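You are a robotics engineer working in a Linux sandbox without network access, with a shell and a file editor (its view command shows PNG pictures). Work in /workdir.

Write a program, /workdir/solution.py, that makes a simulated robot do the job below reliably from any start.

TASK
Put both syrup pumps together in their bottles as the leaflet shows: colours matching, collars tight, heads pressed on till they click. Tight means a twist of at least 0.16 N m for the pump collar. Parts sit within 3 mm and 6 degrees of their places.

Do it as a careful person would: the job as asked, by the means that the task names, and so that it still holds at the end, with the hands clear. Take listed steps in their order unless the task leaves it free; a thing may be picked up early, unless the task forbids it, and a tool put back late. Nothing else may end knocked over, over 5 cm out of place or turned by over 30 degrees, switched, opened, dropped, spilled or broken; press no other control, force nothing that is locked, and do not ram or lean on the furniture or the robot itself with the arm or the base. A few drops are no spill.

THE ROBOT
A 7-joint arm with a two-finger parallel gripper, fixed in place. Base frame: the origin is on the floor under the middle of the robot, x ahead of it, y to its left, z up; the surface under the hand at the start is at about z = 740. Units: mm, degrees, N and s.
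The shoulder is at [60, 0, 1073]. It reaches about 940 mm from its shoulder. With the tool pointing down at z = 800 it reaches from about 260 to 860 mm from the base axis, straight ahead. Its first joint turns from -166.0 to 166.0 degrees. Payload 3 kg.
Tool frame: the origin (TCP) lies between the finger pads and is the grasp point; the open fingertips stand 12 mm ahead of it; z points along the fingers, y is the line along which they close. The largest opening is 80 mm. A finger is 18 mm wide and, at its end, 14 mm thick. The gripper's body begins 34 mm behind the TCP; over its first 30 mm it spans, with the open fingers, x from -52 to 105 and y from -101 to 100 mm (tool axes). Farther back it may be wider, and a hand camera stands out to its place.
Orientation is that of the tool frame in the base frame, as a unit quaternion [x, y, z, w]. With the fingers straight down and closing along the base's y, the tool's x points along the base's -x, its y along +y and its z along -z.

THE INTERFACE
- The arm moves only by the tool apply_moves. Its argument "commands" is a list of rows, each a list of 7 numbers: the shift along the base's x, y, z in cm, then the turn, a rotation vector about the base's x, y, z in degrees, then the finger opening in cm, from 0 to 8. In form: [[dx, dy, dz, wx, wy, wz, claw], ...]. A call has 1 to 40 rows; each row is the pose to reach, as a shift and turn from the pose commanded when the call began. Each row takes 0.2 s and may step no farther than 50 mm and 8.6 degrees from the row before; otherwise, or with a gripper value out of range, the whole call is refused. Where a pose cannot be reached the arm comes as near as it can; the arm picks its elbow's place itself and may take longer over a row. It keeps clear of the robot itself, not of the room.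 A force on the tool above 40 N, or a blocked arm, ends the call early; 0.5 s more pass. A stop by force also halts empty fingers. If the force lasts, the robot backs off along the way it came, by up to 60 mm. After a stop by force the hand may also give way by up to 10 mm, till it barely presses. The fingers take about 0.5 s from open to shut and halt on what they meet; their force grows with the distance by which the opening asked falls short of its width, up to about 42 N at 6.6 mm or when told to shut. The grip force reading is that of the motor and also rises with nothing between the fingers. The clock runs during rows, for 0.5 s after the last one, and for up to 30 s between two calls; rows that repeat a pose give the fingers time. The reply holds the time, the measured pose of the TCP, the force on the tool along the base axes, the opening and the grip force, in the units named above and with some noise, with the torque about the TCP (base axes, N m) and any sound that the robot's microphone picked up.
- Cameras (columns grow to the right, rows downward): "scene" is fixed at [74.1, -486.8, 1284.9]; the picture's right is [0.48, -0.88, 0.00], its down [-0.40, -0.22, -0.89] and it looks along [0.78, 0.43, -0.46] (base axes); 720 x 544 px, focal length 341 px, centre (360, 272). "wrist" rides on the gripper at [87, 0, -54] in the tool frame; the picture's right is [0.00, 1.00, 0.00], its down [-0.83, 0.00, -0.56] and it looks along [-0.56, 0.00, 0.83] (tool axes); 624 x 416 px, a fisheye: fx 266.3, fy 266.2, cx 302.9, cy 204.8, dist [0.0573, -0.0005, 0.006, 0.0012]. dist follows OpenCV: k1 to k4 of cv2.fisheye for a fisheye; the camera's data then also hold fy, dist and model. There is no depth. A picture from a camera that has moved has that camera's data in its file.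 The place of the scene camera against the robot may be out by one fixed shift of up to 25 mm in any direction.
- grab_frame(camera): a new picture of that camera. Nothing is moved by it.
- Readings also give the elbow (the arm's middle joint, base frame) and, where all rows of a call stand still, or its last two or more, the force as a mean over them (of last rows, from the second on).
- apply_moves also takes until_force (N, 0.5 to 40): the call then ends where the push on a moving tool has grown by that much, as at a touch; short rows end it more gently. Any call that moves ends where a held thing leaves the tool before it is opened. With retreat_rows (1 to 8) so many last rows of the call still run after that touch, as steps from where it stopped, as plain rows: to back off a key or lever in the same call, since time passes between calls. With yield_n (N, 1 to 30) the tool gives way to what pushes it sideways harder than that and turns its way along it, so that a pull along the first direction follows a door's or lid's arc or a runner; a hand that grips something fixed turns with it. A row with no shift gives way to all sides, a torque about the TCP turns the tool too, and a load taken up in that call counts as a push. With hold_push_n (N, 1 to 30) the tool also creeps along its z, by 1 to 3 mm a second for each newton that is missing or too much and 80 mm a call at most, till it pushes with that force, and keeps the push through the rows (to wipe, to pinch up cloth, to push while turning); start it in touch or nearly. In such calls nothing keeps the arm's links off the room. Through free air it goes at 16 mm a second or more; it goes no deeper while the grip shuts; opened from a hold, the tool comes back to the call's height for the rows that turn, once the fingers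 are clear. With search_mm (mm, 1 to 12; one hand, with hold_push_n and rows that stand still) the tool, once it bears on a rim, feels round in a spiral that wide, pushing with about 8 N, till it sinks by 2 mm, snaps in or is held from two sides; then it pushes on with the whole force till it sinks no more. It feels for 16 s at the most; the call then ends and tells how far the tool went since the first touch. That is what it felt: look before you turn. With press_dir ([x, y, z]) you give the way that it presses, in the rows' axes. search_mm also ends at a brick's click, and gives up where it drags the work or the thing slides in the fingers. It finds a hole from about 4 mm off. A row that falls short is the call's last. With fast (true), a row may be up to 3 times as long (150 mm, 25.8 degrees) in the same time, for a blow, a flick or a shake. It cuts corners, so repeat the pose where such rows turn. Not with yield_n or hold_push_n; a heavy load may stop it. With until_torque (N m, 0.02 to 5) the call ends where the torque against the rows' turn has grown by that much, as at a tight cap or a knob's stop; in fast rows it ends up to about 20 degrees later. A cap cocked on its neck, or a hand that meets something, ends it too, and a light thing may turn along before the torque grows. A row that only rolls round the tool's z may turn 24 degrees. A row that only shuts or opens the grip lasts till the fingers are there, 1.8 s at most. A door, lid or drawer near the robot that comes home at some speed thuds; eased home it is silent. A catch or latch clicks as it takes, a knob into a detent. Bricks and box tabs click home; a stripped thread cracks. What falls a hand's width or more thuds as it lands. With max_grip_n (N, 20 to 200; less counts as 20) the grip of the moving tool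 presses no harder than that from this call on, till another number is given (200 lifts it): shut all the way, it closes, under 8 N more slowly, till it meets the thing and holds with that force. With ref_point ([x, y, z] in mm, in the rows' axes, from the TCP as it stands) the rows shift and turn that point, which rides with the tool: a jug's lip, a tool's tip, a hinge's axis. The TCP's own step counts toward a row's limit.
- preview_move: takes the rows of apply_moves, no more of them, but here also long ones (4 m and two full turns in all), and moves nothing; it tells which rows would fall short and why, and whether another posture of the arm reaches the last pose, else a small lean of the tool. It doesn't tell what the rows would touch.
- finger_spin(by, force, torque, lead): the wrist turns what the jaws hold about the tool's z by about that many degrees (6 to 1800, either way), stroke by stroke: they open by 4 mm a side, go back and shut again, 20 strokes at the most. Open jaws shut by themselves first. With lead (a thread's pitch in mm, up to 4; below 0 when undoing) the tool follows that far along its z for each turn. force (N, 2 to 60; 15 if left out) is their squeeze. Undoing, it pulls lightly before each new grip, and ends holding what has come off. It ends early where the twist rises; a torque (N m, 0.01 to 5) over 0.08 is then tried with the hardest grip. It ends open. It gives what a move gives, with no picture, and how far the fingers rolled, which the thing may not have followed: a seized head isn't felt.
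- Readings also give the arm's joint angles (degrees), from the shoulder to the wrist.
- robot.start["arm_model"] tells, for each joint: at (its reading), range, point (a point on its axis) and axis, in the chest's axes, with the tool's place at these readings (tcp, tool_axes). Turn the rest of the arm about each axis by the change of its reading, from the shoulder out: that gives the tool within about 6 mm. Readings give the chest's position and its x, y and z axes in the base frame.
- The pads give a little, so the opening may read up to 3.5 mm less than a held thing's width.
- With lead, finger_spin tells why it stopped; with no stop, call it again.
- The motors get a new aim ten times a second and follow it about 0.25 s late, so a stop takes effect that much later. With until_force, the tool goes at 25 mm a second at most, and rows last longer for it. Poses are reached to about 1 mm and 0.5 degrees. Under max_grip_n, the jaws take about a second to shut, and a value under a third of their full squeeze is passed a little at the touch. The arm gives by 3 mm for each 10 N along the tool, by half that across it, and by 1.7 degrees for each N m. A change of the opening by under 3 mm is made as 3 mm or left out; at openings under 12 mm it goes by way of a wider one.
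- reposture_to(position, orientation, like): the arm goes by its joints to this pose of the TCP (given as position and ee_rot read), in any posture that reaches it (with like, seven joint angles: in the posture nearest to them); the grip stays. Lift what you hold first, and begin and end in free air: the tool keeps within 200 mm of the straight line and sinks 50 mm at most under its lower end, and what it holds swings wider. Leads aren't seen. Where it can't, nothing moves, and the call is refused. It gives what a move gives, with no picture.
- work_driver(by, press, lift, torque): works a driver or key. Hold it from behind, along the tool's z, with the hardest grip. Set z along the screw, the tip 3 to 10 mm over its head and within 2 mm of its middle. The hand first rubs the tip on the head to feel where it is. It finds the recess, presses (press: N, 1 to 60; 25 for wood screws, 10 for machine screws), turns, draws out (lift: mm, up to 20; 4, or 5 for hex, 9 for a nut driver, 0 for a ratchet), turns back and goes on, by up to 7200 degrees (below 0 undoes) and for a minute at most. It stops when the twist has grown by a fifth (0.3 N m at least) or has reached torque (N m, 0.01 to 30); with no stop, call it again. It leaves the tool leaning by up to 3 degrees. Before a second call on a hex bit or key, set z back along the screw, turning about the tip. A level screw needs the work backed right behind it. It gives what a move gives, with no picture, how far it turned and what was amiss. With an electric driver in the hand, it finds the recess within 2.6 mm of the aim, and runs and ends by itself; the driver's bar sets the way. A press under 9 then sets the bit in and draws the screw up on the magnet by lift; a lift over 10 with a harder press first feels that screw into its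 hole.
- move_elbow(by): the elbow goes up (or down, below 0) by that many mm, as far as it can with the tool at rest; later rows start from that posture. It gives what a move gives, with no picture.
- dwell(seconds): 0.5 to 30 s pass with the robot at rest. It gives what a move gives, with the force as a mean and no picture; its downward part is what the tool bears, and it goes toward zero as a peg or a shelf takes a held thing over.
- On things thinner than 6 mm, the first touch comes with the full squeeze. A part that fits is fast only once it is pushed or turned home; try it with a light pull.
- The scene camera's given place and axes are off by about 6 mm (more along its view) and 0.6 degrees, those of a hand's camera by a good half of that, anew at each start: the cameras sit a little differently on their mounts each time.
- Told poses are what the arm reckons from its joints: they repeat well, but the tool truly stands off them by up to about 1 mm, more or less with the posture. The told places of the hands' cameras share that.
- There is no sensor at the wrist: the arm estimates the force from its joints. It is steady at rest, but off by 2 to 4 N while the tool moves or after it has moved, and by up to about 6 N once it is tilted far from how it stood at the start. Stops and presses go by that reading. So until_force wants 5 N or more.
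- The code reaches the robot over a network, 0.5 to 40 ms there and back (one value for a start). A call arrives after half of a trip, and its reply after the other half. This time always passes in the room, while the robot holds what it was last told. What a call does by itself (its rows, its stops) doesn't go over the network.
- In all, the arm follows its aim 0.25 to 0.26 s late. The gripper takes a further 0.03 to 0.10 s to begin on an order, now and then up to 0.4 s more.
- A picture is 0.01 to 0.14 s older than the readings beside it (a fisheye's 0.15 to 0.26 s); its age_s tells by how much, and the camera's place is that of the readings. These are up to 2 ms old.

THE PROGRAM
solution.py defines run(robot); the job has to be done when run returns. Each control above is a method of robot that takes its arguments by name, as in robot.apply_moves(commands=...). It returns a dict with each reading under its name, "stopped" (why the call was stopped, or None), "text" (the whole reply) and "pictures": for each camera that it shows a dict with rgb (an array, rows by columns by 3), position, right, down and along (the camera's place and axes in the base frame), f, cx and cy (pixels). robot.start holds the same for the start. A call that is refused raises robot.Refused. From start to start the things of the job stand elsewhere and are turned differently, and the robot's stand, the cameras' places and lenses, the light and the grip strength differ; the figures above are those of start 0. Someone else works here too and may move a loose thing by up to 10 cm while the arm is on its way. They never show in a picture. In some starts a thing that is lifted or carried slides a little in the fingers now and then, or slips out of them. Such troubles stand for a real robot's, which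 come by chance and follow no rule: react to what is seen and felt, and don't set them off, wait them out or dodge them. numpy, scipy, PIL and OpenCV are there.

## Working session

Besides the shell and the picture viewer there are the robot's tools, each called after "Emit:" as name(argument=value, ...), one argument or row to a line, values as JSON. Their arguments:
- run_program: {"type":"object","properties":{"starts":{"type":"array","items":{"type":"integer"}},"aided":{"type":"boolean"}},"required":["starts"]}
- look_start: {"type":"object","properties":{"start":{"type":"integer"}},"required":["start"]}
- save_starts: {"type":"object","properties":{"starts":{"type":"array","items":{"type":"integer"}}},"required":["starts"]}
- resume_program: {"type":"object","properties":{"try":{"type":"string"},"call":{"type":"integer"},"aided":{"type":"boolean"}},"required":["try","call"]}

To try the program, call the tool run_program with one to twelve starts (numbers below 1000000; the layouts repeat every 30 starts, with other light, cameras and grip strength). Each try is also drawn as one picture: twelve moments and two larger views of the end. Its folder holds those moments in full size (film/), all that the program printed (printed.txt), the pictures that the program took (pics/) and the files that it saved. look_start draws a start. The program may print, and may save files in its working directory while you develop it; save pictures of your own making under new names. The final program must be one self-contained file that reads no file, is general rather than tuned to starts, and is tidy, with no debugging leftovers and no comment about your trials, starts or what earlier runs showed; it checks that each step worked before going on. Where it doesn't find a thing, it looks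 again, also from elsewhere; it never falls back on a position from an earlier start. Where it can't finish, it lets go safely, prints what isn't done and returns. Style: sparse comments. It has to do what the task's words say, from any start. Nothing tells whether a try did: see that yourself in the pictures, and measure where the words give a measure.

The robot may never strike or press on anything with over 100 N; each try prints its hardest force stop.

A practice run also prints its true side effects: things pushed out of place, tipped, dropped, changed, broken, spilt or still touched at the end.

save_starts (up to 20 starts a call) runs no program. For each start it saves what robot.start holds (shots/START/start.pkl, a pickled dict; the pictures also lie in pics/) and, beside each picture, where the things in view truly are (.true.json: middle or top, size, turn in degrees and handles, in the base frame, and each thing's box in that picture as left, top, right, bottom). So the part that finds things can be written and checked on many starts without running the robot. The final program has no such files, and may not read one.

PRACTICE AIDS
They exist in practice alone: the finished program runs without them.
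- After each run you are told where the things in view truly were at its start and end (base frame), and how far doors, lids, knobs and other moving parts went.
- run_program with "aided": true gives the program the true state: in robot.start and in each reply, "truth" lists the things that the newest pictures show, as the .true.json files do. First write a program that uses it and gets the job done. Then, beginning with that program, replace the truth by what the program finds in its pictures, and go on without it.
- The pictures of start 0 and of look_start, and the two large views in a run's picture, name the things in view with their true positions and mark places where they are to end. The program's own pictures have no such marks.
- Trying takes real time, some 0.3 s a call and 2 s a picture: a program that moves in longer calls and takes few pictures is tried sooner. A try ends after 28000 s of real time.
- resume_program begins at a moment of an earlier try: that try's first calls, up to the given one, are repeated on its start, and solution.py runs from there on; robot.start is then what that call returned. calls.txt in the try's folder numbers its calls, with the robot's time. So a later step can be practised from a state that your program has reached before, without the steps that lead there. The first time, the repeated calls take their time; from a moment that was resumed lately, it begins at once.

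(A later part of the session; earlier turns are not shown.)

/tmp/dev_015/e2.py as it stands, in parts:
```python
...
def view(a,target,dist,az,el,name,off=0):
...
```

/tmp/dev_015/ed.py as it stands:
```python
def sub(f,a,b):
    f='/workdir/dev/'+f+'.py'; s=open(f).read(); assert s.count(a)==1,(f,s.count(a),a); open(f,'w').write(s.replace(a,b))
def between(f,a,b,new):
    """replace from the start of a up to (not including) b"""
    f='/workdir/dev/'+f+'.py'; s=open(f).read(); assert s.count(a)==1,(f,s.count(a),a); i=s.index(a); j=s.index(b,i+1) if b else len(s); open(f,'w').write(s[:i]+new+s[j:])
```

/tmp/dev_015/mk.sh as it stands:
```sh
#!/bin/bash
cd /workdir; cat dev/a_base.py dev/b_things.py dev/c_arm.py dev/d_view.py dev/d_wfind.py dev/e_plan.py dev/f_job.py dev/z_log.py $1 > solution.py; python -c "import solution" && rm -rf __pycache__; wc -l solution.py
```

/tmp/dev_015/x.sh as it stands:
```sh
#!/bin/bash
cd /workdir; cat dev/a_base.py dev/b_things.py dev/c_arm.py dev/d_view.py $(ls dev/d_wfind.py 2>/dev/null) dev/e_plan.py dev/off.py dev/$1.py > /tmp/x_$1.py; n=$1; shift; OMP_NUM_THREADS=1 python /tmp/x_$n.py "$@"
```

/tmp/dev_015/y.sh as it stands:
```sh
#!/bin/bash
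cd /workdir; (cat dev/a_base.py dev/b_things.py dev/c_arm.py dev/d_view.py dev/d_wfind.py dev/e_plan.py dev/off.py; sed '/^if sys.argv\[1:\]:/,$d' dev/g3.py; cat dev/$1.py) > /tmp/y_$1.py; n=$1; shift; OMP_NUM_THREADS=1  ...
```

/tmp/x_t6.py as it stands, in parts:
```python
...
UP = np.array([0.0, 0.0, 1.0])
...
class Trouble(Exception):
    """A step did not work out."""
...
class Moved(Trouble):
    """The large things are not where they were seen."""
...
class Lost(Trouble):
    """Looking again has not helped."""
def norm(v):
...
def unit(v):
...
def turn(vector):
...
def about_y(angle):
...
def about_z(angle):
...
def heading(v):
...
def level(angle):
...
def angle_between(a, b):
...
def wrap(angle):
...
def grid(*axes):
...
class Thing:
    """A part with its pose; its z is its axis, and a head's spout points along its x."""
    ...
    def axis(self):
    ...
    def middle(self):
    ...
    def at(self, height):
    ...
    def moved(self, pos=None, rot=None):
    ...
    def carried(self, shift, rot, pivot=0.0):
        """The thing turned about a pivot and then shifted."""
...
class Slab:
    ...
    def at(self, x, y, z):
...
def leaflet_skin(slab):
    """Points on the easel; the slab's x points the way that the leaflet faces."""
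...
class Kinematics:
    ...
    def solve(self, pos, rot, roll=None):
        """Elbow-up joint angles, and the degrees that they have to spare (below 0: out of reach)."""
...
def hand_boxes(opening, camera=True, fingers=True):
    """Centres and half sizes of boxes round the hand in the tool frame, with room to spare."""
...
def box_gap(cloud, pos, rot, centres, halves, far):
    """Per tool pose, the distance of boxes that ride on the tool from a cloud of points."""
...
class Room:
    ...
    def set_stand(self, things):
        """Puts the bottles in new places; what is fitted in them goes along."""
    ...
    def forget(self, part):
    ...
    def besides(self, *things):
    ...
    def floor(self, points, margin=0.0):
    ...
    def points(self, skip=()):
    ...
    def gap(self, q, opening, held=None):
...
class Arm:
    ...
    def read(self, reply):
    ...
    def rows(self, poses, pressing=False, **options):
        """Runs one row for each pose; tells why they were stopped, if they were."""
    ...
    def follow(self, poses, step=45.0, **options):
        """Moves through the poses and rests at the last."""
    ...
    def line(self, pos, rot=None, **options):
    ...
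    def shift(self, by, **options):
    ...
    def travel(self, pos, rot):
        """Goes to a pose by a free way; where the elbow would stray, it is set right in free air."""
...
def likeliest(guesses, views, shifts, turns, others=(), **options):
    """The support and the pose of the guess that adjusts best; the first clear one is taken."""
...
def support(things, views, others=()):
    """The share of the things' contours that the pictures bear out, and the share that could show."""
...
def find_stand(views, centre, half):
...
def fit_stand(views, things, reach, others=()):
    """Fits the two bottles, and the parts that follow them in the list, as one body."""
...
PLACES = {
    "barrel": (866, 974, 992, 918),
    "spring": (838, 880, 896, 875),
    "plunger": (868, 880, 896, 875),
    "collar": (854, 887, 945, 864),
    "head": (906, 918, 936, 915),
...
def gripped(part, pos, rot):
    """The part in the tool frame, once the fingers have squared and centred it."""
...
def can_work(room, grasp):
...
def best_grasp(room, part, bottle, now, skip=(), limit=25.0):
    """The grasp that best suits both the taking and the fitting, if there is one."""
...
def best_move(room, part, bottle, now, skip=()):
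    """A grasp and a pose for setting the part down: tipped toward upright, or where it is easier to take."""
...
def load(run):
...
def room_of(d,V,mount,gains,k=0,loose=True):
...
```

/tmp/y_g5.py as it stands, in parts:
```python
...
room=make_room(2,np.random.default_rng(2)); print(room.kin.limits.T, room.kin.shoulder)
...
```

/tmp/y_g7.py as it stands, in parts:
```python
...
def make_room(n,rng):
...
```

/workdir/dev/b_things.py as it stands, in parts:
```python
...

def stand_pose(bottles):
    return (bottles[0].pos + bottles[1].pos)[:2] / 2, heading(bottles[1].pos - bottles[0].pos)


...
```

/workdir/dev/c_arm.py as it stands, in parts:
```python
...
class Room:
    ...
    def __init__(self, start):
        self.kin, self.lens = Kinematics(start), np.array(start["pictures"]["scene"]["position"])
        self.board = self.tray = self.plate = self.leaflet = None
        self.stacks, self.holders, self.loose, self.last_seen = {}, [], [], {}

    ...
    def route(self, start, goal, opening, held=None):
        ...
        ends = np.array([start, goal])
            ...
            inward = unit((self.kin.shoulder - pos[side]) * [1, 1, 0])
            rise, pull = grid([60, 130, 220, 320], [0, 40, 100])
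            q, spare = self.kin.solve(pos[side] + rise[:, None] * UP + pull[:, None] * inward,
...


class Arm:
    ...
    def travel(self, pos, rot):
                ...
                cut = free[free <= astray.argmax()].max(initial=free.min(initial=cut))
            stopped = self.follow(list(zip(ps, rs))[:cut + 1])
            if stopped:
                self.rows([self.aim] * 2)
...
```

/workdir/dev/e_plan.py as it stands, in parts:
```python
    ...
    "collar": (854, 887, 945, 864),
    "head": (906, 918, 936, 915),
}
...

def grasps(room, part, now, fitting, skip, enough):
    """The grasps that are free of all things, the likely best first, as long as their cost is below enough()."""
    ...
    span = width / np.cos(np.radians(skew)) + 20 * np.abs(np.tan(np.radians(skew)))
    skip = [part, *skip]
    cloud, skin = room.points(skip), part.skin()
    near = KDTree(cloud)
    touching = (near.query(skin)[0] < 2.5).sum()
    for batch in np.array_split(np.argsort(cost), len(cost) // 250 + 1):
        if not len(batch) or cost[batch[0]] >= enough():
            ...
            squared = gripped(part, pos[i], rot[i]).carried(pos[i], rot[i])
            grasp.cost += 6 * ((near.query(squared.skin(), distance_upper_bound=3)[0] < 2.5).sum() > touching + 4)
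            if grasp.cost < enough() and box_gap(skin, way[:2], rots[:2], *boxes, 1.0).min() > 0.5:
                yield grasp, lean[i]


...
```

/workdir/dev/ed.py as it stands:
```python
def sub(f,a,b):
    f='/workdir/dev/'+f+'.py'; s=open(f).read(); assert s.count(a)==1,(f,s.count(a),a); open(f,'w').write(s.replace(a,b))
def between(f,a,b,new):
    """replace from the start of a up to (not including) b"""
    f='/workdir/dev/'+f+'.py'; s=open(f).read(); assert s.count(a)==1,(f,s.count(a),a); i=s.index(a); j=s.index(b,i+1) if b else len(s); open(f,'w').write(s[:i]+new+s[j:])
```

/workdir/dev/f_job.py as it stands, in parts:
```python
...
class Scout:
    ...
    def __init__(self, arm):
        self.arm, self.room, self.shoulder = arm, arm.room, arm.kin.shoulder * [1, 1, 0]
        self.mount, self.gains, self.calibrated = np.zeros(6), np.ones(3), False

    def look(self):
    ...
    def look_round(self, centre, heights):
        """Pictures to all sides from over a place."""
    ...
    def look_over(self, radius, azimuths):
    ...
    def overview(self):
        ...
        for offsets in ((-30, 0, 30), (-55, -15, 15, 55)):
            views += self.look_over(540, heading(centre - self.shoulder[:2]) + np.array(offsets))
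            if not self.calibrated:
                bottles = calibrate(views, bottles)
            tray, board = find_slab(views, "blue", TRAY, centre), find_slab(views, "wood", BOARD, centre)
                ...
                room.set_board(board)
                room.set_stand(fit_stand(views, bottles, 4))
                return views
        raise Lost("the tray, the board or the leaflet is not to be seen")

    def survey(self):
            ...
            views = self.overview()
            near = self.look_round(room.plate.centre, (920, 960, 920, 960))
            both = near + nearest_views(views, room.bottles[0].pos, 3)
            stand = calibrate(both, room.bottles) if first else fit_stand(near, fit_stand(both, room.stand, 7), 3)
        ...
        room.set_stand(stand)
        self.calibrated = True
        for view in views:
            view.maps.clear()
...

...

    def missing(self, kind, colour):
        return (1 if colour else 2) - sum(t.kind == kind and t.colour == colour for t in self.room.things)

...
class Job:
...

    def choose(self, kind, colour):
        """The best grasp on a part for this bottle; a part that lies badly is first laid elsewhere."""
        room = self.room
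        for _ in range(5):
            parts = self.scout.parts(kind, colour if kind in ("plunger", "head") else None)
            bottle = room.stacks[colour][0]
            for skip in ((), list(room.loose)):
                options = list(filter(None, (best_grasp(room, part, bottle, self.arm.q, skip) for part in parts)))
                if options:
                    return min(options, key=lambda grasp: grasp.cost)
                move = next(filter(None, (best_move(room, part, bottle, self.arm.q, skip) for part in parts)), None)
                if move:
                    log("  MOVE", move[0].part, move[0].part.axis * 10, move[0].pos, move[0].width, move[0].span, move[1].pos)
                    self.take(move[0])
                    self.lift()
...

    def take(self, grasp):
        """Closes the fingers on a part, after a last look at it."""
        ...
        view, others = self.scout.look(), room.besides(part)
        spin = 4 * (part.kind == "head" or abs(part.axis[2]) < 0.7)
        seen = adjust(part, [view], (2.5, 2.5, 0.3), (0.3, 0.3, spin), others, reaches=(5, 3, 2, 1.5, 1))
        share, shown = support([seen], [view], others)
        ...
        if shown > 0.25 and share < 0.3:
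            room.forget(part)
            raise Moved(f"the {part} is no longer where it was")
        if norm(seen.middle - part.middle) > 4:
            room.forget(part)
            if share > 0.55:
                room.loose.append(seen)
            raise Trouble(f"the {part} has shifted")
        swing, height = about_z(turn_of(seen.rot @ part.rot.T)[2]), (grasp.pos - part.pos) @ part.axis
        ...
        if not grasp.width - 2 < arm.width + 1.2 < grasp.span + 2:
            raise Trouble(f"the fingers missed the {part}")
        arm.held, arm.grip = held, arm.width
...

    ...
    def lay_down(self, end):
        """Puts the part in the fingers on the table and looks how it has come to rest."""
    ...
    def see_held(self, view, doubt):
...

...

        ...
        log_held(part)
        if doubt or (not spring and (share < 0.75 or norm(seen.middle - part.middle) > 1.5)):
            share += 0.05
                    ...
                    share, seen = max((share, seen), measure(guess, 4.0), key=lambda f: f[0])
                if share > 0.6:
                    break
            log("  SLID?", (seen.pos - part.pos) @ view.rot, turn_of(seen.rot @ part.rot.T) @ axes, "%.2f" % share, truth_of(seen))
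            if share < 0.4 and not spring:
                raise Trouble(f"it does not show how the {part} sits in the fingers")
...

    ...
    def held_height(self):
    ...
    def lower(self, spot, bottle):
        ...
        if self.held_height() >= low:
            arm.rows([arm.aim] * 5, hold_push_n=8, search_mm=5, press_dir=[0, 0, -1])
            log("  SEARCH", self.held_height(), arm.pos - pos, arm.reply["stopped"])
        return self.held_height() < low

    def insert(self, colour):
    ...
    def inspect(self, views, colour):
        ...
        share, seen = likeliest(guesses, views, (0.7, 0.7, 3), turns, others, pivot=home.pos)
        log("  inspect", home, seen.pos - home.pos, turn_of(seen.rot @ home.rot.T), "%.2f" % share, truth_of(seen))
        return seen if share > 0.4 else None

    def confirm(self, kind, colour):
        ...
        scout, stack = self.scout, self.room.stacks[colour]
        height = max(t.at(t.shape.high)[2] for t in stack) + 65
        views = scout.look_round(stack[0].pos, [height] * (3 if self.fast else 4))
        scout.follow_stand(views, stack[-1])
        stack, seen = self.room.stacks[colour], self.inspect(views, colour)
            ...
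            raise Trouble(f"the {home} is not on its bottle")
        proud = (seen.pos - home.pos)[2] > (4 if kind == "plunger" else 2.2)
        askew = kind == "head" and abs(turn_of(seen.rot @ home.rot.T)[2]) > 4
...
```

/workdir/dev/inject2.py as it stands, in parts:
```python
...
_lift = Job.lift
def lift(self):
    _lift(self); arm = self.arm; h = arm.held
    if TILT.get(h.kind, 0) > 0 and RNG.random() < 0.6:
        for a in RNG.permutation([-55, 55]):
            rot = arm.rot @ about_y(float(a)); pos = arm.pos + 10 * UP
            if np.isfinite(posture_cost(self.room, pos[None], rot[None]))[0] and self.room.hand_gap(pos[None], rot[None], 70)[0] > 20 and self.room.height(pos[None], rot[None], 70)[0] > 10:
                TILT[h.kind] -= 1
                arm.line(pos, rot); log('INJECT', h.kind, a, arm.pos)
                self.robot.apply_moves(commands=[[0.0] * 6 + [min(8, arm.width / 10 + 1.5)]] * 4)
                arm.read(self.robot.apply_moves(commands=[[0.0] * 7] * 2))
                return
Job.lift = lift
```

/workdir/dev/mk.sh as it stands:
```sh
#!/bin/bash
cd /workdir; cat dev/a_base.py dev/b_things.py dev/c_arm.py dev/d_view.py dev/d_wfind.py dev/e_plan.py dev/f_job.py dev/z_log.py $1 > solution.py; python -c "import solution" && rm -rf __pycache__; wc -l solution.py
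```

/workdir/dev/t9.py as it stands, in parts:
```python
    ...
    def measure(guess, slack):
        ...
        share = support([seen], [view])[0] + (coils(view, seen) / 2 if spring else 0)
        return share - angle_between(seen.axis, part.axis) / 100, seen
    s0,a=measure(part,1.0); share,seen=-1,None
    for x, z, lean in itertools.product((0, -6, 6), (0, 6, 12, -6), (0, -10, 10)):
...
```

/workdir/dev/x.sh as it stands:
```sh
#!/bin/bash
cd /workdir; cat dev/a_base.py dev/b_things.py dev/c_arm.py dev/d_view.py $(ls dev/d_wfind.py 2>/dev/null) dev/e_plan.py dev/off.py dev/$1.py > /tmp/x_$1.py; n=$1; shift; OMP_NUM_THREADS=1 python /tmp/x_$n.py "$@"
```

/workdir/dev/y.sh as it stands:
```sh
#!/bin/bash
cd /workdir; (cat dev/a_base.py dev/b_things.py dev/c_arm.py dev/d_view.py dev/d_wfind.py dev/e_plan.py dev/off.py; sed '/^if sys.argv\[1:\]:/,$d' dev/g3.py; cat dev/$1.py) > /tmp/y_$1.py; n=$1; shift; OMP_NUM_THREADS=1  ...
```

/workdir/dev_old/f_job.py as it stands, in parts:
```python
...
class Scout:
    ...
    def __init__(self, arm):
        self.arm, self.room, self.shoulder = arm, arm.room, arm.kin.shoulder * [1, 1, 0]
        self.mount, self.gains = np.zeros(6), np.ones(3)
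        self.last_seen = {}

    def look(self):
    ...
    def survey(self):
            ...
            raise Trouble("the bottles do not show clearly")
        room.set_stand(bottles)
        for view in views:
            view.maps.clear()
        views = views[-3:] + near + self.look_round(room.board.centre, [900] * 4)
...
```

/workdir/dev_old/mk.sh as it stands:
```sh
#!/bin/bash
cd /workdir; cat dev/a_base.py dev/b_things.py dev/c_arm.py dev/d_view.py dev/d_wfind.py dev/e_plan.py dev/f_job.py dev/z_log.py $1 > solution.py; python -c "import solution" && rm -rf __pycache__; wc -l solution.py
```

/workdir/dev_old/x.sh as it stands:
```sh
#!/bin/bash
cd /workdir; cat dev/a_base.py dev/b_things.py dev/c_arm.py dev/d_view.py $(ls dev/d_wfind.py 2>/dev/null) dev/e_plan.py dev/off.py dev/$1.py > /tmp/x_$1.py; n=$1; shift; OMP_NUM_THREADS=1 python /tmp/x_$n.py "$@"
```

View /workdir/v.jpg

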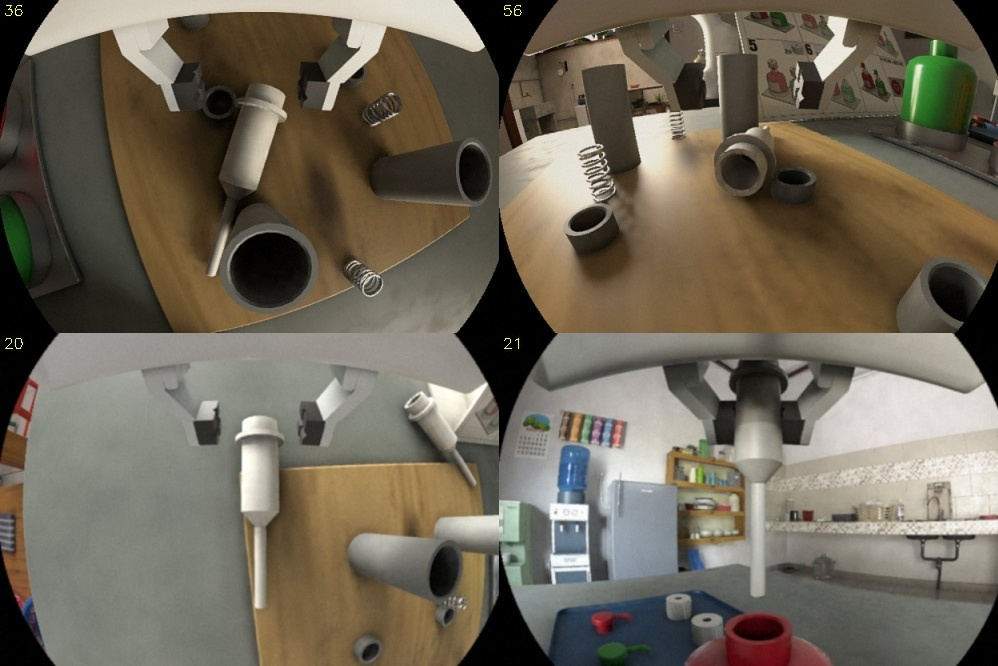

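```bash
cp -r /workdir/dev /tmp/dev_018; cd /workdir/dev; python - <<'E'
from ed import *
# survey
sub('f_job','''            views += self.look_over(540, heading(centre - self.shoulder[:2]) + np.array(offsets))
            if not self.calibrated:
''','''            steep = self.look_over(540, heading(centre - self.shoulder[:2]) + np.array(offsets))
            views += steep
            bottles = (steep and find_stand(steep, centre, 200)) or bottles
            if not self.calibrated:
''')
sub('f_job','''                room.set_stand(fit_stand(views, bottles, 4))
''','''                room.set_stand(bottles)
                room.set_stand(fit_stand(steep, fit_stand(views, room.stand, 8), 4))
''')
sub('f_job','''            near = self.look_round(room.plate.centre, (920, 960, 920, 960))
''','''            near = self.look_round(room.plate.centre, top_of(room.stand) + np.array([54, 94, 54, 94]))
''')
sub('f_job','''        self.mount, self.gains, self.calibrated = np.zeros(6), np.ones(3), False
''','''        self.mount, self.gains = np.zeros(6), np.ones(3)
        self.calibrated = self.untouched = False
''')
sub('f_job','''        self.calibrated = True
''','''        self.calibrated = self.untouched = True
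''')
sub('f_job','''    def missing(self, kind, colour):''','''    def check_board(self, view):
        """The board is light, and a part that was taken off it may have nudged it."""
        near = [holder for holder in self.room.holders if norm(holder.middle - view.pos) < 200]
        share, shown = support(near, [view], self.room.besides(*near))
        if shown * len(near) > 0.7 and share < 0.4 and not self.untouched:
            raise Moved("the board is no longer where it was")

    def missing(self, kind, colour):''')
sub('f_job','''        height = max(t.at(t.shape.high)[2] for t in stack) + 65
        views = scout.look_round(stack[0].pos, [height] * (3 if self.fast else 4))
''','''        views = scout.look_round(stack[0].pos, [top_of(stack) + 65] * (3 if self.fast else 4))
''')
sub('b_things','''def stand_pose(bottles):''','''def top_of(things):
    return max(thing.at(thing.shape.high)[2] for thing in things)


def stand_pose(bottles):''')
# take
sub('f_job','''        spin = 4 * (part.kind == "head" or abs(part.axis[2]) < 0.7)
''','''        self.scout.check_board(view)
        spin = 4 * (part.kind == "head" or abs(part.axis[2]) < 0.7)
''')
sub('f_job','''        room.forget(part)
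        arm.line(pos - 32 * rot[:, 2], rot)
        if arm.line(pos, rot, step=3, until_force=9) and norm(arm.pos - pos) > 2.5:
            raise Trouble(f"the fingers met something beside the {part}")
''','''        room.forget(part)
        self.scout.untouched = False
        arm.line(pos - 32 * rot[:, 2], rot)
        if arm.line(pos, rot, step=3, until_force=9) and norm(arm.pos - pos) > 2.5:
            room.failed.append(grasp)
            raise Moved(f"the fingers met something beside the {part}")
''')
sub('f_job','''            raise Trouble(f"the fingers missed the {part}")''','''            room.failed.append(grasp)
            raise Trouble(f"the fingers missed the {part}")''')
sub('c_arm','''self.stacks, self.holders, self.loose, self.last_seen = {}, [], [], {}''','''self.stacks, self.holders, self.loose, self.last_seen, self.failed = {}, [], [], {}, []''')
sub('e_plan','''    skip = [part, *skip]
    cloud, skin = room.points(skip), part.skin()
    near = KDTree(cloud)
    touching = (near.query(skin)[0] < 2.5).sum()
''','''    for failed in room.failed:
        cost += 6 * ((norm(pos - failed.pos) < 14) & (np.abs(rot[:, :, 1] @ failed.rot[:, 1]) > 0.9))
    skip = [part, *skip]
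    cloud, skin = room.points(skip), part.skin()
    firm = KDTree(np.vstack([t.skin() for t in room.holders + room.bottles] + [leaflet_skin(room.leaflet)]))
''')
sub('e_plan','''            grasp.cost += 6 * ((near.query(squared.skin(), distance_upper_bound=3)[0] < 2.5).sum() > touching + 4)
''','''            grasp.cost += shove(firm, skin, squared.skin()) / 1.2
''')
sub('e_plan','''def grasps(room, part, now, fitting, skip, enough):''','''def shove(firm, before, after):
    """How far a part would push the firm things on its way from one pose to another."""
    share = np.linspace(0, 1, 9)[:, None]
    gaps = firm.query(before + share[..., None] * (after - before), distance_upper_bound=5)[0]
    return ((1 - share) * norm(after - before) * ((gaps < 1.8) & (gaps[0] > 2.5))).max()


def grasps(room, part, now, fitting, skip, enough):''')
# in hand
sub('f_job','''            return share - angle_between(seen.axis, part.axis) / 100, seen
''','''            return share - (angle_between(seen.axis, part.axis) + norm(seen.middle - part.middle)) / 100, seen
''')
sub('f_job','(share < 0.75 or norm(seen.middle - part.middle) > 1.5)','(share < 0.7 or norm(seen.middle - part.middle) > 1.5)')
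sub('f_job','''                if share > 0.6:
                    break''','''                if share > 0.55:
                    break''')
sub('f_job','if share < 0.4 and not spring:','if share < 0.33 and not spring:')
sub('e_plan','"head": (906, 918, 936, 915)','"head": (906, 918, 936, 914)')
sub('f_job','''            arm.rows([arm.aim] * 5, hold_push_n=8, search_mm=5, press_dir=[0, 0, -1])
            log("  SEARCH", self.held_height(), arm.pos - pos, arm.reply["stopped"])
        return self.held_height() < low
''','''            stopped = arm.rows([arm.aim] * 5, hold_push_n=8, search_mm=5, press_dir=[0, 0, -1])
            log("  SEARCH", self.held_height(), arm.pos - pos, arm.reply["stopped"])
            return bool(stopped) and self.held_height() < low
        return True
''')
# head askew on its stem
sub('f_job','''        log("  inspect", home,''','''        if share < 0.5 and home.kind == "head":
            guesses = [home.carried(rise * UP, turn(tilt * level(a)), home.at(12))
                       for tilt, rise in ((18, 10), (36, 14)) for a in range(0, 360, 45)]
            share, seen = max((share, seen), likeliest(guesses, views, (4, 4, 4), (10, 10, 8), others), key=lambda f: f[0])
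        log("  inspect", home,''')
sub('f_job','''        proud = (seen.pos''','''        if angle_between(seen.axis, UP) > 10:
            self.room.loose.append(seen)
            raise Trouble(f"the {home} lies aslant on its bottle")
        proud = (seen.pos''')
# carrying
sub('c_arm','''            stopped = self.follow(list(zip(ps, rs))[:cut + 1])
''','''            stopped = self.follow(list(zip(ps, rs))[:cut + 1], step=45 if self.held is None else 24)
''')
sub('c_arm','grid([60, 130, 220, 320], [0, 40, 100])','grid([25, 60, 130, 220, 320], [0, 40, 100])')
sub('f_job','''    def lift(self):
        if self.arm.shift(70 * UP, step=25):
            self.arm.rows([self.arm.aim] * 2)
            raise Trouble(f"the {self.arm.held} did not come up freely")
''','''    def lift(self):
        """Takes the part up and, from far out, in over the middle of the table."""
        arm = self.arm
        if arm.shift(70 * UP, step=25):
            arm.rows([arm.aim] * 2)
            raise Trouble(f"the {arm.held} did not come up freely")
        pos, rot = arm.aim
        out = (pos - arm.kin.shoulder) * [1, 1, 0]
        pos = pos - unit(out) * (norm(out) - 670)
        q, spare = arm.kin.solve(pos[None], rot[None])
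        if norm(out) > 700 and spare[0] > 3 and self.room.gap(q, arm.width, arm.held)[0] > 20:
            with contextlib.suppress(Unreachable):
                arm.travel(pos, rot)
''')
E
cd ..; cat > dev/t6.py <<'E'
def log(*a): pass
q=np.array([-57,20,0,100,0,60,0.])
for f in ('018_start18','016_start2','018_start14','018_start12','018_start11'):
    d,V,mount,gains=load('runs/'+f); room=room_of(d,V,mount,gains)
    for col in ('red','green'):
        b=room.stacks[col][0]; P=[t for t in room.loose if t.kind=='barrel']; t=time.time()
        G=[g for g in (best_grasp(room,p,b,q) for p in P) if g]
        if G: g=min(G,key=lambda g:g.cost); o='fit'
        else:
            m=next(filter(None,(best_move(room,p,b,q) for p in P)),None)
            if not m: print(f,'FAIL'); break
            g=m[0]; o='move'
        sq=gripped(g.part,g.pos,g.rot).carried(g.pos,g.rot); firm=KDTree(np.vstack([t.skin() for t in room.holders]))
        print(f,o,'%.1f'%g.cost,'w',g.width,'span %.0f'%g.span,'tilt %.0f'%angle_between(g.rot[:,2],-UP),'h %.0f'%((g.pos-g.part.pos)@g.part.axis),'shove %.1f'%shove(firm,g.part.skin(),sq.skin()),'%ds'%(time.time()-t))
        room.loose.remove(g.part)
E
dev/x.sh t6
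```

```text
018_start18 fit 7.2 w 23.6 span 24 tilt 29 h -15 shove 0.0 1s
018_start18 move 31.4 w 23.6 span 31 tilt 2 h -43 shove 11.7 16s
016_start2 fit 9.0 w 23.6 span 24 tilt 13 h -19 shove 0.0 0s
016_start2 fit 14.0 w 23.6 span 24 tilt 15 h -25 shove 0.0 0s
018_start14 fit 6.6 w 23.6 span 24 tilt 30 h -15 shove 0.0 1s
018_start14 move 5.3 w 7.0 span 7 tilt 20 h -64 shove 0.0 5s
018_start12 fit 11.7 w 23.6 span 24 tilt 10 h 17 shove 0.0 1s
018_start12 move 5.3 w 7.0 span 7 tilt 17 h -67 shove 0.0 6s
018_start11 fit 11.3 w 23.6 span 24 tilt 10 h 17 shove 0.0 1s
018_start11 move 6.2 w 23.6 span 24 tilt 20 h -17 shove 0.0 4s
```

```bash
cd /workdir; cat > dev/t6.py <<'E'
def log(*a): pass
q=np.array([-57,20,0,100,0,60,0.])
d,V,mount,gains=load('runs/018_start18'); room=room_of(d,V,mount,gains)
P=[t for t in room.loose if t.kind=='barrel']; p=min(P,key=lambda t:norm(t.middle-[263,-536,760])); room.loose=[t for t in room.loose if t.kind!='barrel' or t is p]
R=about_z(heading(p.axis))
for h in room.holders+[t for t in room.loose if t.kind=='spring']: print(h.kind,((h.pos-p.pos)@R).round())
print('leaflet',((room.leaflet.centre-p.pos)@R).round(),wrap(room.leaflet.yaw-heading(p.axis)),'robot',((-p.pos)@R).round())
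firm=KDTree(np.vstack([t.skin() for t in room.holders]))
for skip in ((),list(room.loose)):
    seen={}
    for g,lean in grasps(room,p,q,False,skip,lambda:40):
        sq=gripped(g.part,g.pos,g.rot).carried(g.pos,g.rot); k=(g.width,round(g.span))
        if can_work(room,g) and g.cost<seen.get(k,[99])[0]: seen[k]=(round(g.cost),'tilt %.0f'%angle_between(g.rot[:,2],-UP),'h %.0f'%((g.pos-p.pos)@p.axis),'shove %.0f'%shove(firm,p.skin(),sq.skin()))
    print(seen)
E
dev/x.sh t6
```

```text
tube [-87. -22. -16.]
tube [-20.  52. -16.]
cup [-150.   35.  -16.]
cup [-82. 109. -16.]
socket [-213.   93.  -16.]
socket [-145.  166.  -16.]
spring [-83.  28. -16.]
spring [ 15.  38. -16.]
leaflet [-116. -328. -765.] 136.651377840166 robot [ 240. -524. -765.]
{(np.float64(23.6), 31): (31, 'tilt 2', 'h -43', 'shove 12'), (np.float64(23.6), 37): (32, 'tilt 17', 'h 20', 'shove 0'), (np.float64(23.6), 44): (36, 'tilt 13', 'h 15', 'shove 0')}
{(np.float64(23.6), 24): (6, 'tilt 10', 'h 17', 'shove 0'), (np.float64(23.6), 27): (12, 'tilt 1', 'h 15', 'shove 0'), (np.float64(23.6), 31): (19, 'tilt 2', 'h 15', 'shove 0'), (np.float64(23.6), 37): (18, 'tilt 13', 'h -13', 'shove 0'), (np.float64(23.6), 44): (19, 'tilt 7', 'h -13', 'shove 0'), (np.float64(23.6), 53): (25, 'tilt 4', 'h -13', 'shove 0')}
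```

```bash
cd /workdir/dev; python - <<'E'
from ed import *
s=open('f_job.py').read()
i,j=s.index('    def choose(self'),s.index('    def take(self')
s=s[:i]+'''    def choose(self, kind, colour):
        """The best grasp on a part for this bottle; what lies badly or in the way is first laid elsewhere."""
        for _ in range(6):
            parts = self.scout.parts(kind, colour if kind in ("plunger", "head") else None)
            grasp, end = next_move(self.room, parts, self.room.stacks[colour][0], self.arm.q)
            if end is None:
                return grasp
            log("  MOVE", grasp.part, grasp.part.axis * 10, grasp.pos, grasp.width, grasp.span, "cost", grasp.cost, end.pos)
            self.take(grasp)
            self.lift()
            self.lay_down(end)
        raise Lost(f"the {kind} cannot be laid ready")

'''+s[j:]
open('f_job.py','w').write(s)
s=open('e_plan.py').read().rstrip('\n')
s+='''


def best_plan(room, parts, bottle, now, skip=()):
    """A grasp for fitting one of the parts, or else a grasp and a pose for setting one down."""
    plans = [(grasp, None) for grasp in (best_grasp(room, part, bottle, now, skip) for part in parts) if grasp]
    plans = plans or list(filter(None, (best_move(room, part, bottle, now, skip) for part in parts)))
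    return min(plans, key=lambda plan: plan[0].cost, default=None)


def next_move(room, parts, bottle, now):
    """The best plan; where another loose part hampers it, that one is moved first."""
    plan = best_plan(room, parts, bottle, now)
    cost = plan[0].cost if plan else np.inf
    unhampered = cost > 25 and len(room.loose) > 1 and best_plan(room, parts, bottle, now, list(room.loose))
    if unhampered and unhampered[0].cost < cost - 8:
        grasp = unhampered[0]
        hand = grasp.pos[None], grasp.rot[None], *hand_boxes(grasp.opening), 99.0
        in_way = min((t for t in room.loose if t is not grasp.part), key=lambda t: box_gap(t.skin(), *hand)[0])
        plan = best_move(room, in_way, bottle, now) or unhampered
    if plan is None:
        raise Lost(f"there is no way to take the {parts[0]}")
    return plan

'''
open('e_plan.py','w').write(s+'\n')
E
cd ..; cat > dev/t6.py <<'E'
def log(*a): pass
q=np.array([-57,20,0,100,0,60,0.])
d,V,mount,gains=load('runs/018_start18'); room=room_of(d,V,mount,gains); b=room.bottles[0]
for k in range(6):
    P=[t for t in room.loose if t.kind=='barrel']; t=time.time()
    if not P: break
    g,e=next_move(room,P,b,q); print(g.part,g.part.middle,'%.1f'%g.cost,e and (e.part.middle,e.cost),'%ds'%(time.time()-t))
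    room.loose.remove(g.part)
    if e: room.loose.append(e.part)
E
dev/x.sh t6; cat dev/g3.py | sed -n 1,70p; cat dev/g7.py
```

```text
barrel [ 202.4 -636.3  760.5] 7.2 None 1s
spring [ 199.5 -571.8  764. ] 9.9 (array([ 300.4, -713.2,  764. ]), np.float64(0.28076723896197553)) 15s
barrel [ 263.  -536.5  760.4] 11.5 None 0s
import glob
VERB="-v" in sys.argv
def log(*a):
    if VERB: print(*a)
def layout(n):
    T={}
    for f in glob.glob(f'shots/{n}/pics/*.true.json'):
        j=json.load(open(f)); j=j if isinstance(j,list) else j.get('things',j)
        for t in j: T[(t['name'],tuple(t['centre']))]=t
    return lambda k:[t for t in T.values() if k in t['name']]
def make_room(n,rng):
    g=layout(n); room=Room(pickle.load(open(f'shots/{n}/start.pkl','rb')))
    st=g('stand')[0]; room.set_stand(bottles_at(st['centre'],st['yaw']))
    yaw=(g('leaflet') or g('board') or g('tray'))[0]['yaw']; f=level(yaw-90); s=level(yaw)
    c0=np.array(st['centre'])*[1,1,0]
    if g('board'): bc=g('board')[0]['centre']
    else:
        P=[np.array(t['centre'])+f*o for k,o in(('barrel',80),('spring',-5),('plunger',-90)) for t in g(k)]
        best=-1e9
        for _ in range(300):
            c=np.mean(P,0)+rng.normal(0,25,3); H=holders(Slab(c,yaw+90,(300,280),BOARD))
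            gap=min(norm((np.array(t['centre'])-h.pos)[:2])-(30 if 'barrel' in k else 24) for k in('barrel','spring','plunger') for t in g(k) for h in H)
            gap=min(gap,8)-norm((c-np.mean(P,0))[:2])/20
            if gap>best: best,bc=gap,c
    room.set_board(Slab(bc,yaw+90,(300,280),BOARD))
    tc=g('tray')[0]['centre'] if g('tray') else (np.mean([t['centre'] for t in g('collar')],0)-60*f if len(g('collar'))==2 else c0+s*290*np.sign((c0-bc)@s))
    room.tray=Slab(tc,yaw+90,(300,280),TRAY)
    lc=g('leaflet')[0]['centre'] if g('leaflet') else c0-300*f
    room.leaflet=Slab(lc,yaw-90,(193,420),1005)
    for k in('barrel','spring','plunger'):
        for j,t in enumerate(g(k)):
            col=('red' if 'red' in t['name'] else 'green') if k=='plunger' else None
            opts=[]
            for sg in rng.permutation([-90,90]):
                p=Thing(k,[0,0,0],about_z(t['yaw']+sg)@about_y(min(t['tilt'],180-t['tilt'])) if t['tilt']>30 else None,col); p=p.moved(np.array(t['centre'])-p.middle)
                sk=p.skin(); p=p.moved(p.pos+UP*(room.floor(sk)-sk[:,2]).max()) if not g('board') else p
                opts.append((min(3,KDTree(np.vstack([x.skin() for x in room.things])).query(p.skin())[0].min()),-len(opts),p))
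            room.loose.append(max(opts)[2])
    for y,col in((-50,'red'),(50,'green')):
        room.loose.append(Thing('collar',room.tray.at(-60.,y,TRAY)))
        room.loose.append(Thing('head',room.tray.at(70.,y,TRAY),about_z(yaw-90),col))
    return room
if sys.argv[1:]:
  q=np.array([0,20,0,100,0,60,0.])
  for n in eval(sys.argv[1]):
    if n==19: continue
    room=make_room(n,np.random.default_rng(int(sys.argv[2])*100+n)); o='%2d'%n
    for kind,colour in itertools.product(PLACES,('red','green')):
        t=time.time(); parts=[p for p in room.loose if p.kind==kind and p.colour in(None,colour)]; b=room.stacks[colour][0]
        G=[(best_grasp(room,p,b,q),p) for p in parts]; G=[x for x in G if x[0]]
        if G:
            gr,p=min(G,key=lambda x:x[0].cost); o+=' %s%2d/%3d'%(kind[0],gr.cost,gr.lean)+('^' if kind=='barrel' and (gr.pos-p.pos)@p.axis>0 else ' ')
        elif parts:
            M=[(best_move(room,p,b,q),p) for p in parts]; M=[x for x in M if x[0]]
            if M: (gr,e),p=M[0]; o+=' MOVE%d,h%d'%(gr.cost,(gr.pos-p.pos)@p.axis)
            else: p=parts[0]; o+=' FAIL'+kind[0]+str(((p.middle-room.board.centre)@about_z(room.board.yaw))[:2].round())
        else: p=None; o+=' -       '
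        if p: room.loose.remove(p)
        room.stacks[colour].append(Thing(kind,[*b.pos[:2],PLACES[kind][0]],b.rot)); 
        if time.time()-t>4: o+='(%ds)'%(time.time()-t)
    print(o,flush=True)
# random scatter test of the planner: y.sh g7 seed count
rng=np.random.default_rng(int(sys.argv[1])); q=np.array([0,20,0,100,0,60,0.]); stat={}
def scatter(room,rng):
    room.loose=[]
    for k,x in (('barrel',80),('spring',-5),('plunger',-90)):
        for y,col in ((-50,'red'),(50,'green')):
            while True:
                c=room.board.at(x,y,0.)+level(rng.uniform(0,360))*rng.uniform(25,115)
                ly=k=='barrel' or rng.random()<0.25
                p=Thing(k,[0,0,0],about_z(rng.uniform(0,360))@about_y({'barrel':85,'spring':90,'plunger':93}[k]) if ly else None,col if k=='plunger' else None); p=p.moved(c-p.middle)
                sk=p.skin(); p=p.moved(p.pos+UP*(room.floor(sk)-sk[:,2]).max())
                if not ly and np.ptp(room.floor(sk))>0: continue
                if KDTree(np.vstack([x.skin()[:,:2] for x in room.things]+[leaflet_skin(room.leaflet)[:,:2]])).query(p.skin()[:,:2])[0].min()>4 and all(norm((p.middle-h.pos)[:2])>20 for h in room.holders): break
            room.loose.append(p)
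for it in range(int(sys.argv[2])):
    n=rng.choice([i for i in range(30) if i!=19]); room=make_room(n,rng); scatter(room,rng); o='%2d'%n
    for kind,colour in list(itertools.product(PLACES,('red','green')))[:6]:
        t=time.time(); parts=[p for p in room.loose if p.kind==kind and p.colour in(None,colour)]; b=room.stacks[colour][0]
        G=[(best_grasp(room,p,b,q),p) for p in parts]; G=[x for x in G if x[0]]
        if G:
            gr,p=min(G,key=lambda x:x[0].cost); o+=' %s%2d/%3d'%(kind[0],gr.cost,gr.lean); r='ok'
        else:
            M=[(best_move(room,p,b,q),p) for p in parts]; M=[x for x in M if x[0]]
            if M: (gr,e),p=M[0]; o+=' MOVE%d,%d'%(gr.cost,e.cost); r='move'
            else:
                p=parts[0]; r='fail'; o+=' FAIL'+kind[0]+str(((p.middle-room.board.centre)@about_z(room.board.yaw))[:2].round())+'r%d'%norm(p.middle[:2])+'LS'[int(p.axis[2]>.7)]
                pickle.dump((room,p,b),open('/tmp/fail_%s_%d_%s.pkl'%(sys.argv[1],it,kind),'wb'))
        stat[kind,r]=stat.get((kind,r),0)+1
        room.loose.remove(p); room.stacks[colour].append(Thing(kind,[*b.pos[:2],PLACES[kind][0]],b.rot))
        if time.time()-t>8: o+='(%ds)'%(time.time()-t)
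    if 'FAIL' in o or 'MOVE' in o or 's)' in o: print(it,o,flush=True)
print(stat)
```

```bash
cd /workdir; cat > dev/g7.py <<'E'
# planner test with next_move: y.sh g7 seed count (random scatter) | y.sh g7 seed layouts
rng=np.random.default_rng(int(sys.argv[1])); q=np.array([0,20,0,100,0,60,0.]); stat={}
def scatter(room,rng):
    room.loose=[]
    for k,x in (('barrel',80),('spring',-5),('plunger',-90)):
        for y,col in ((-50,'red'),(50,'green')):
            while True:
                c=room.board.at(x,y,0.)+level(rng.uniform(0,360))*rng.uniform(25,115)
                ly=k=='barrel' or rng.random()<0.25
                p=Thing(k,[0,0,0],about_z(rng.uniform(0,360))@about_y({'barrel':85,'spring':90,'plunger':93}[k]) if ly else None,col if k=='plunger' else None); p=p.moved(c-p.middle)
                sk=p.skin(); p=p.moved(p.pos+UP*(room.floor(sk)-sk[:,2]).max())
                if not ly and np.ptp(room.floor(sk))>0: continue
                if KDTree(np.vstack([x.skin()[:,:2] for x in room.things]+[leaflet_skin(room.leaflet)[:,:2]])).query(p.skin()[:,:2])[0].min()>4 and all(norm((p.middle-h.pos)[:2])>20 for h in room.holders): break
            room.loose.append(p)
lay=sys.argv[2].startswith('range')
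for it in (eval(sys.argv[2]) if lay else range(int(sys.argv[2]))):
    n=it if lay else rng.choice([i for i in range(30) if i!=19])
    if n==19: continue
    room=make_room(n,rng); o='%2d'%n
    if not lay: scatter(room,rng)
    for kind,colour in list(itertools.product(PLACES,('red','green')))[:10 if lay else 6]:
        t=time.time(); b=room.stacks[colour][0]; r='ok'
        for k in range(6):
            parts=[p for p in room.loose if p.kind==kind and p.colour in(None,colour)]
            if not parts: o+=' -'; break
            try: g,e=next_move(room,parts,b,q)
            except Lost:
                p=parts[0]; r='fail'; o+=' FAIL'+kind[0]+str(((p.middle-room.board.centre)@about_z(room.board.yaw))[:2].round())+'r%d'%norm(p.middle[:2])+'LS'[int(p.axis[2]>.7)]
                pickle.dump((room,p,b),open('/tmp/fail_%s_%d_%s.pkl'%(sys.argv[1],it,kind),'wb')); room.loose.remove(p); break
            room.loose.remove(g.part)
            if e is None: o+=' %s%d'%(kind[0],g.cost); break
            room.loose.append(e.part); o+=' MOVE%s%d'%(g.part.kind[0],g.cost); r='move'
        stat[kind,r]=stat.get((kind,r),0)+1
        room.stacks[colour].append(Thing(kind,[*b.pos[:2],PLACES[kind][0]],b.rot))
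        if time.time()-t>12: o+='(%ds)'%(time.time()-t)
    if 'FAIL' in o or 'MOVE' in o or 's)' in o: print(it,o,flush=True)
print(stat)
E
dev/mk.sh; (timeout 570 dev/y.sh g7 5 40 > /tmp/a.txt 2>&1 &); timeout 570 dev/y.sh g7 1 "range(30)"; cat /tmp/a.txt
```

```text
1958 solution.py
0  0 b11 MOVEb9 b17 s0 s6 p0 p0 c1 c1 h2 h3
6  6 b12 b17 s0 s0 p8(13s) p0 c2 c2 h1 h2
14 14 b8 FAILb[ 25. -26.]r659L s0 s3 p0 p0 c1 c2 h1 h2
23 23 b10 b14 s0 s0 MOVEp7 p8 p2 c1 c1 h1 h2
24 24 b12 FAILb[165.  -4.]r484L(25s) s0 s6 p0 p0 c1 c2 h2 h2
25 25 b8 b11 s0 s4 MOVEp3 p7 p0 c2 c6 h2 h2
{('barrel', 'ok'): 55, ('barrel', 'move'): 1, ('spring', 'ok'): 58, ('plunger', 'ok'): 56, ('collar', 'ok'): 58, ('head', 'ok'): 58, ('barrel', 'fail'): 2, ('plunger', 'move'): 2}
1  8 b19 MOVEb20 b6(27s) s0 s8 p0 p0
5 13 b16 MOVEb10 b6 s0 s1 p0 p13
10 10 b11 MOVEb16 b7 s8 s8 p0 p12
11 21 b11 MOVEb8 b11 s2 s8 p0 p0
14 21 b15 MOVEb6 b9 s0 s1 p0 p0
15  1 b9 MOVEb9 b10 s5 s12 p0 p0
20 12 b15 MOVEb7 b6 s0 s0 p11 p0
30 11 b8 b22 s0 MOVEs24 s10 p0 p16
```

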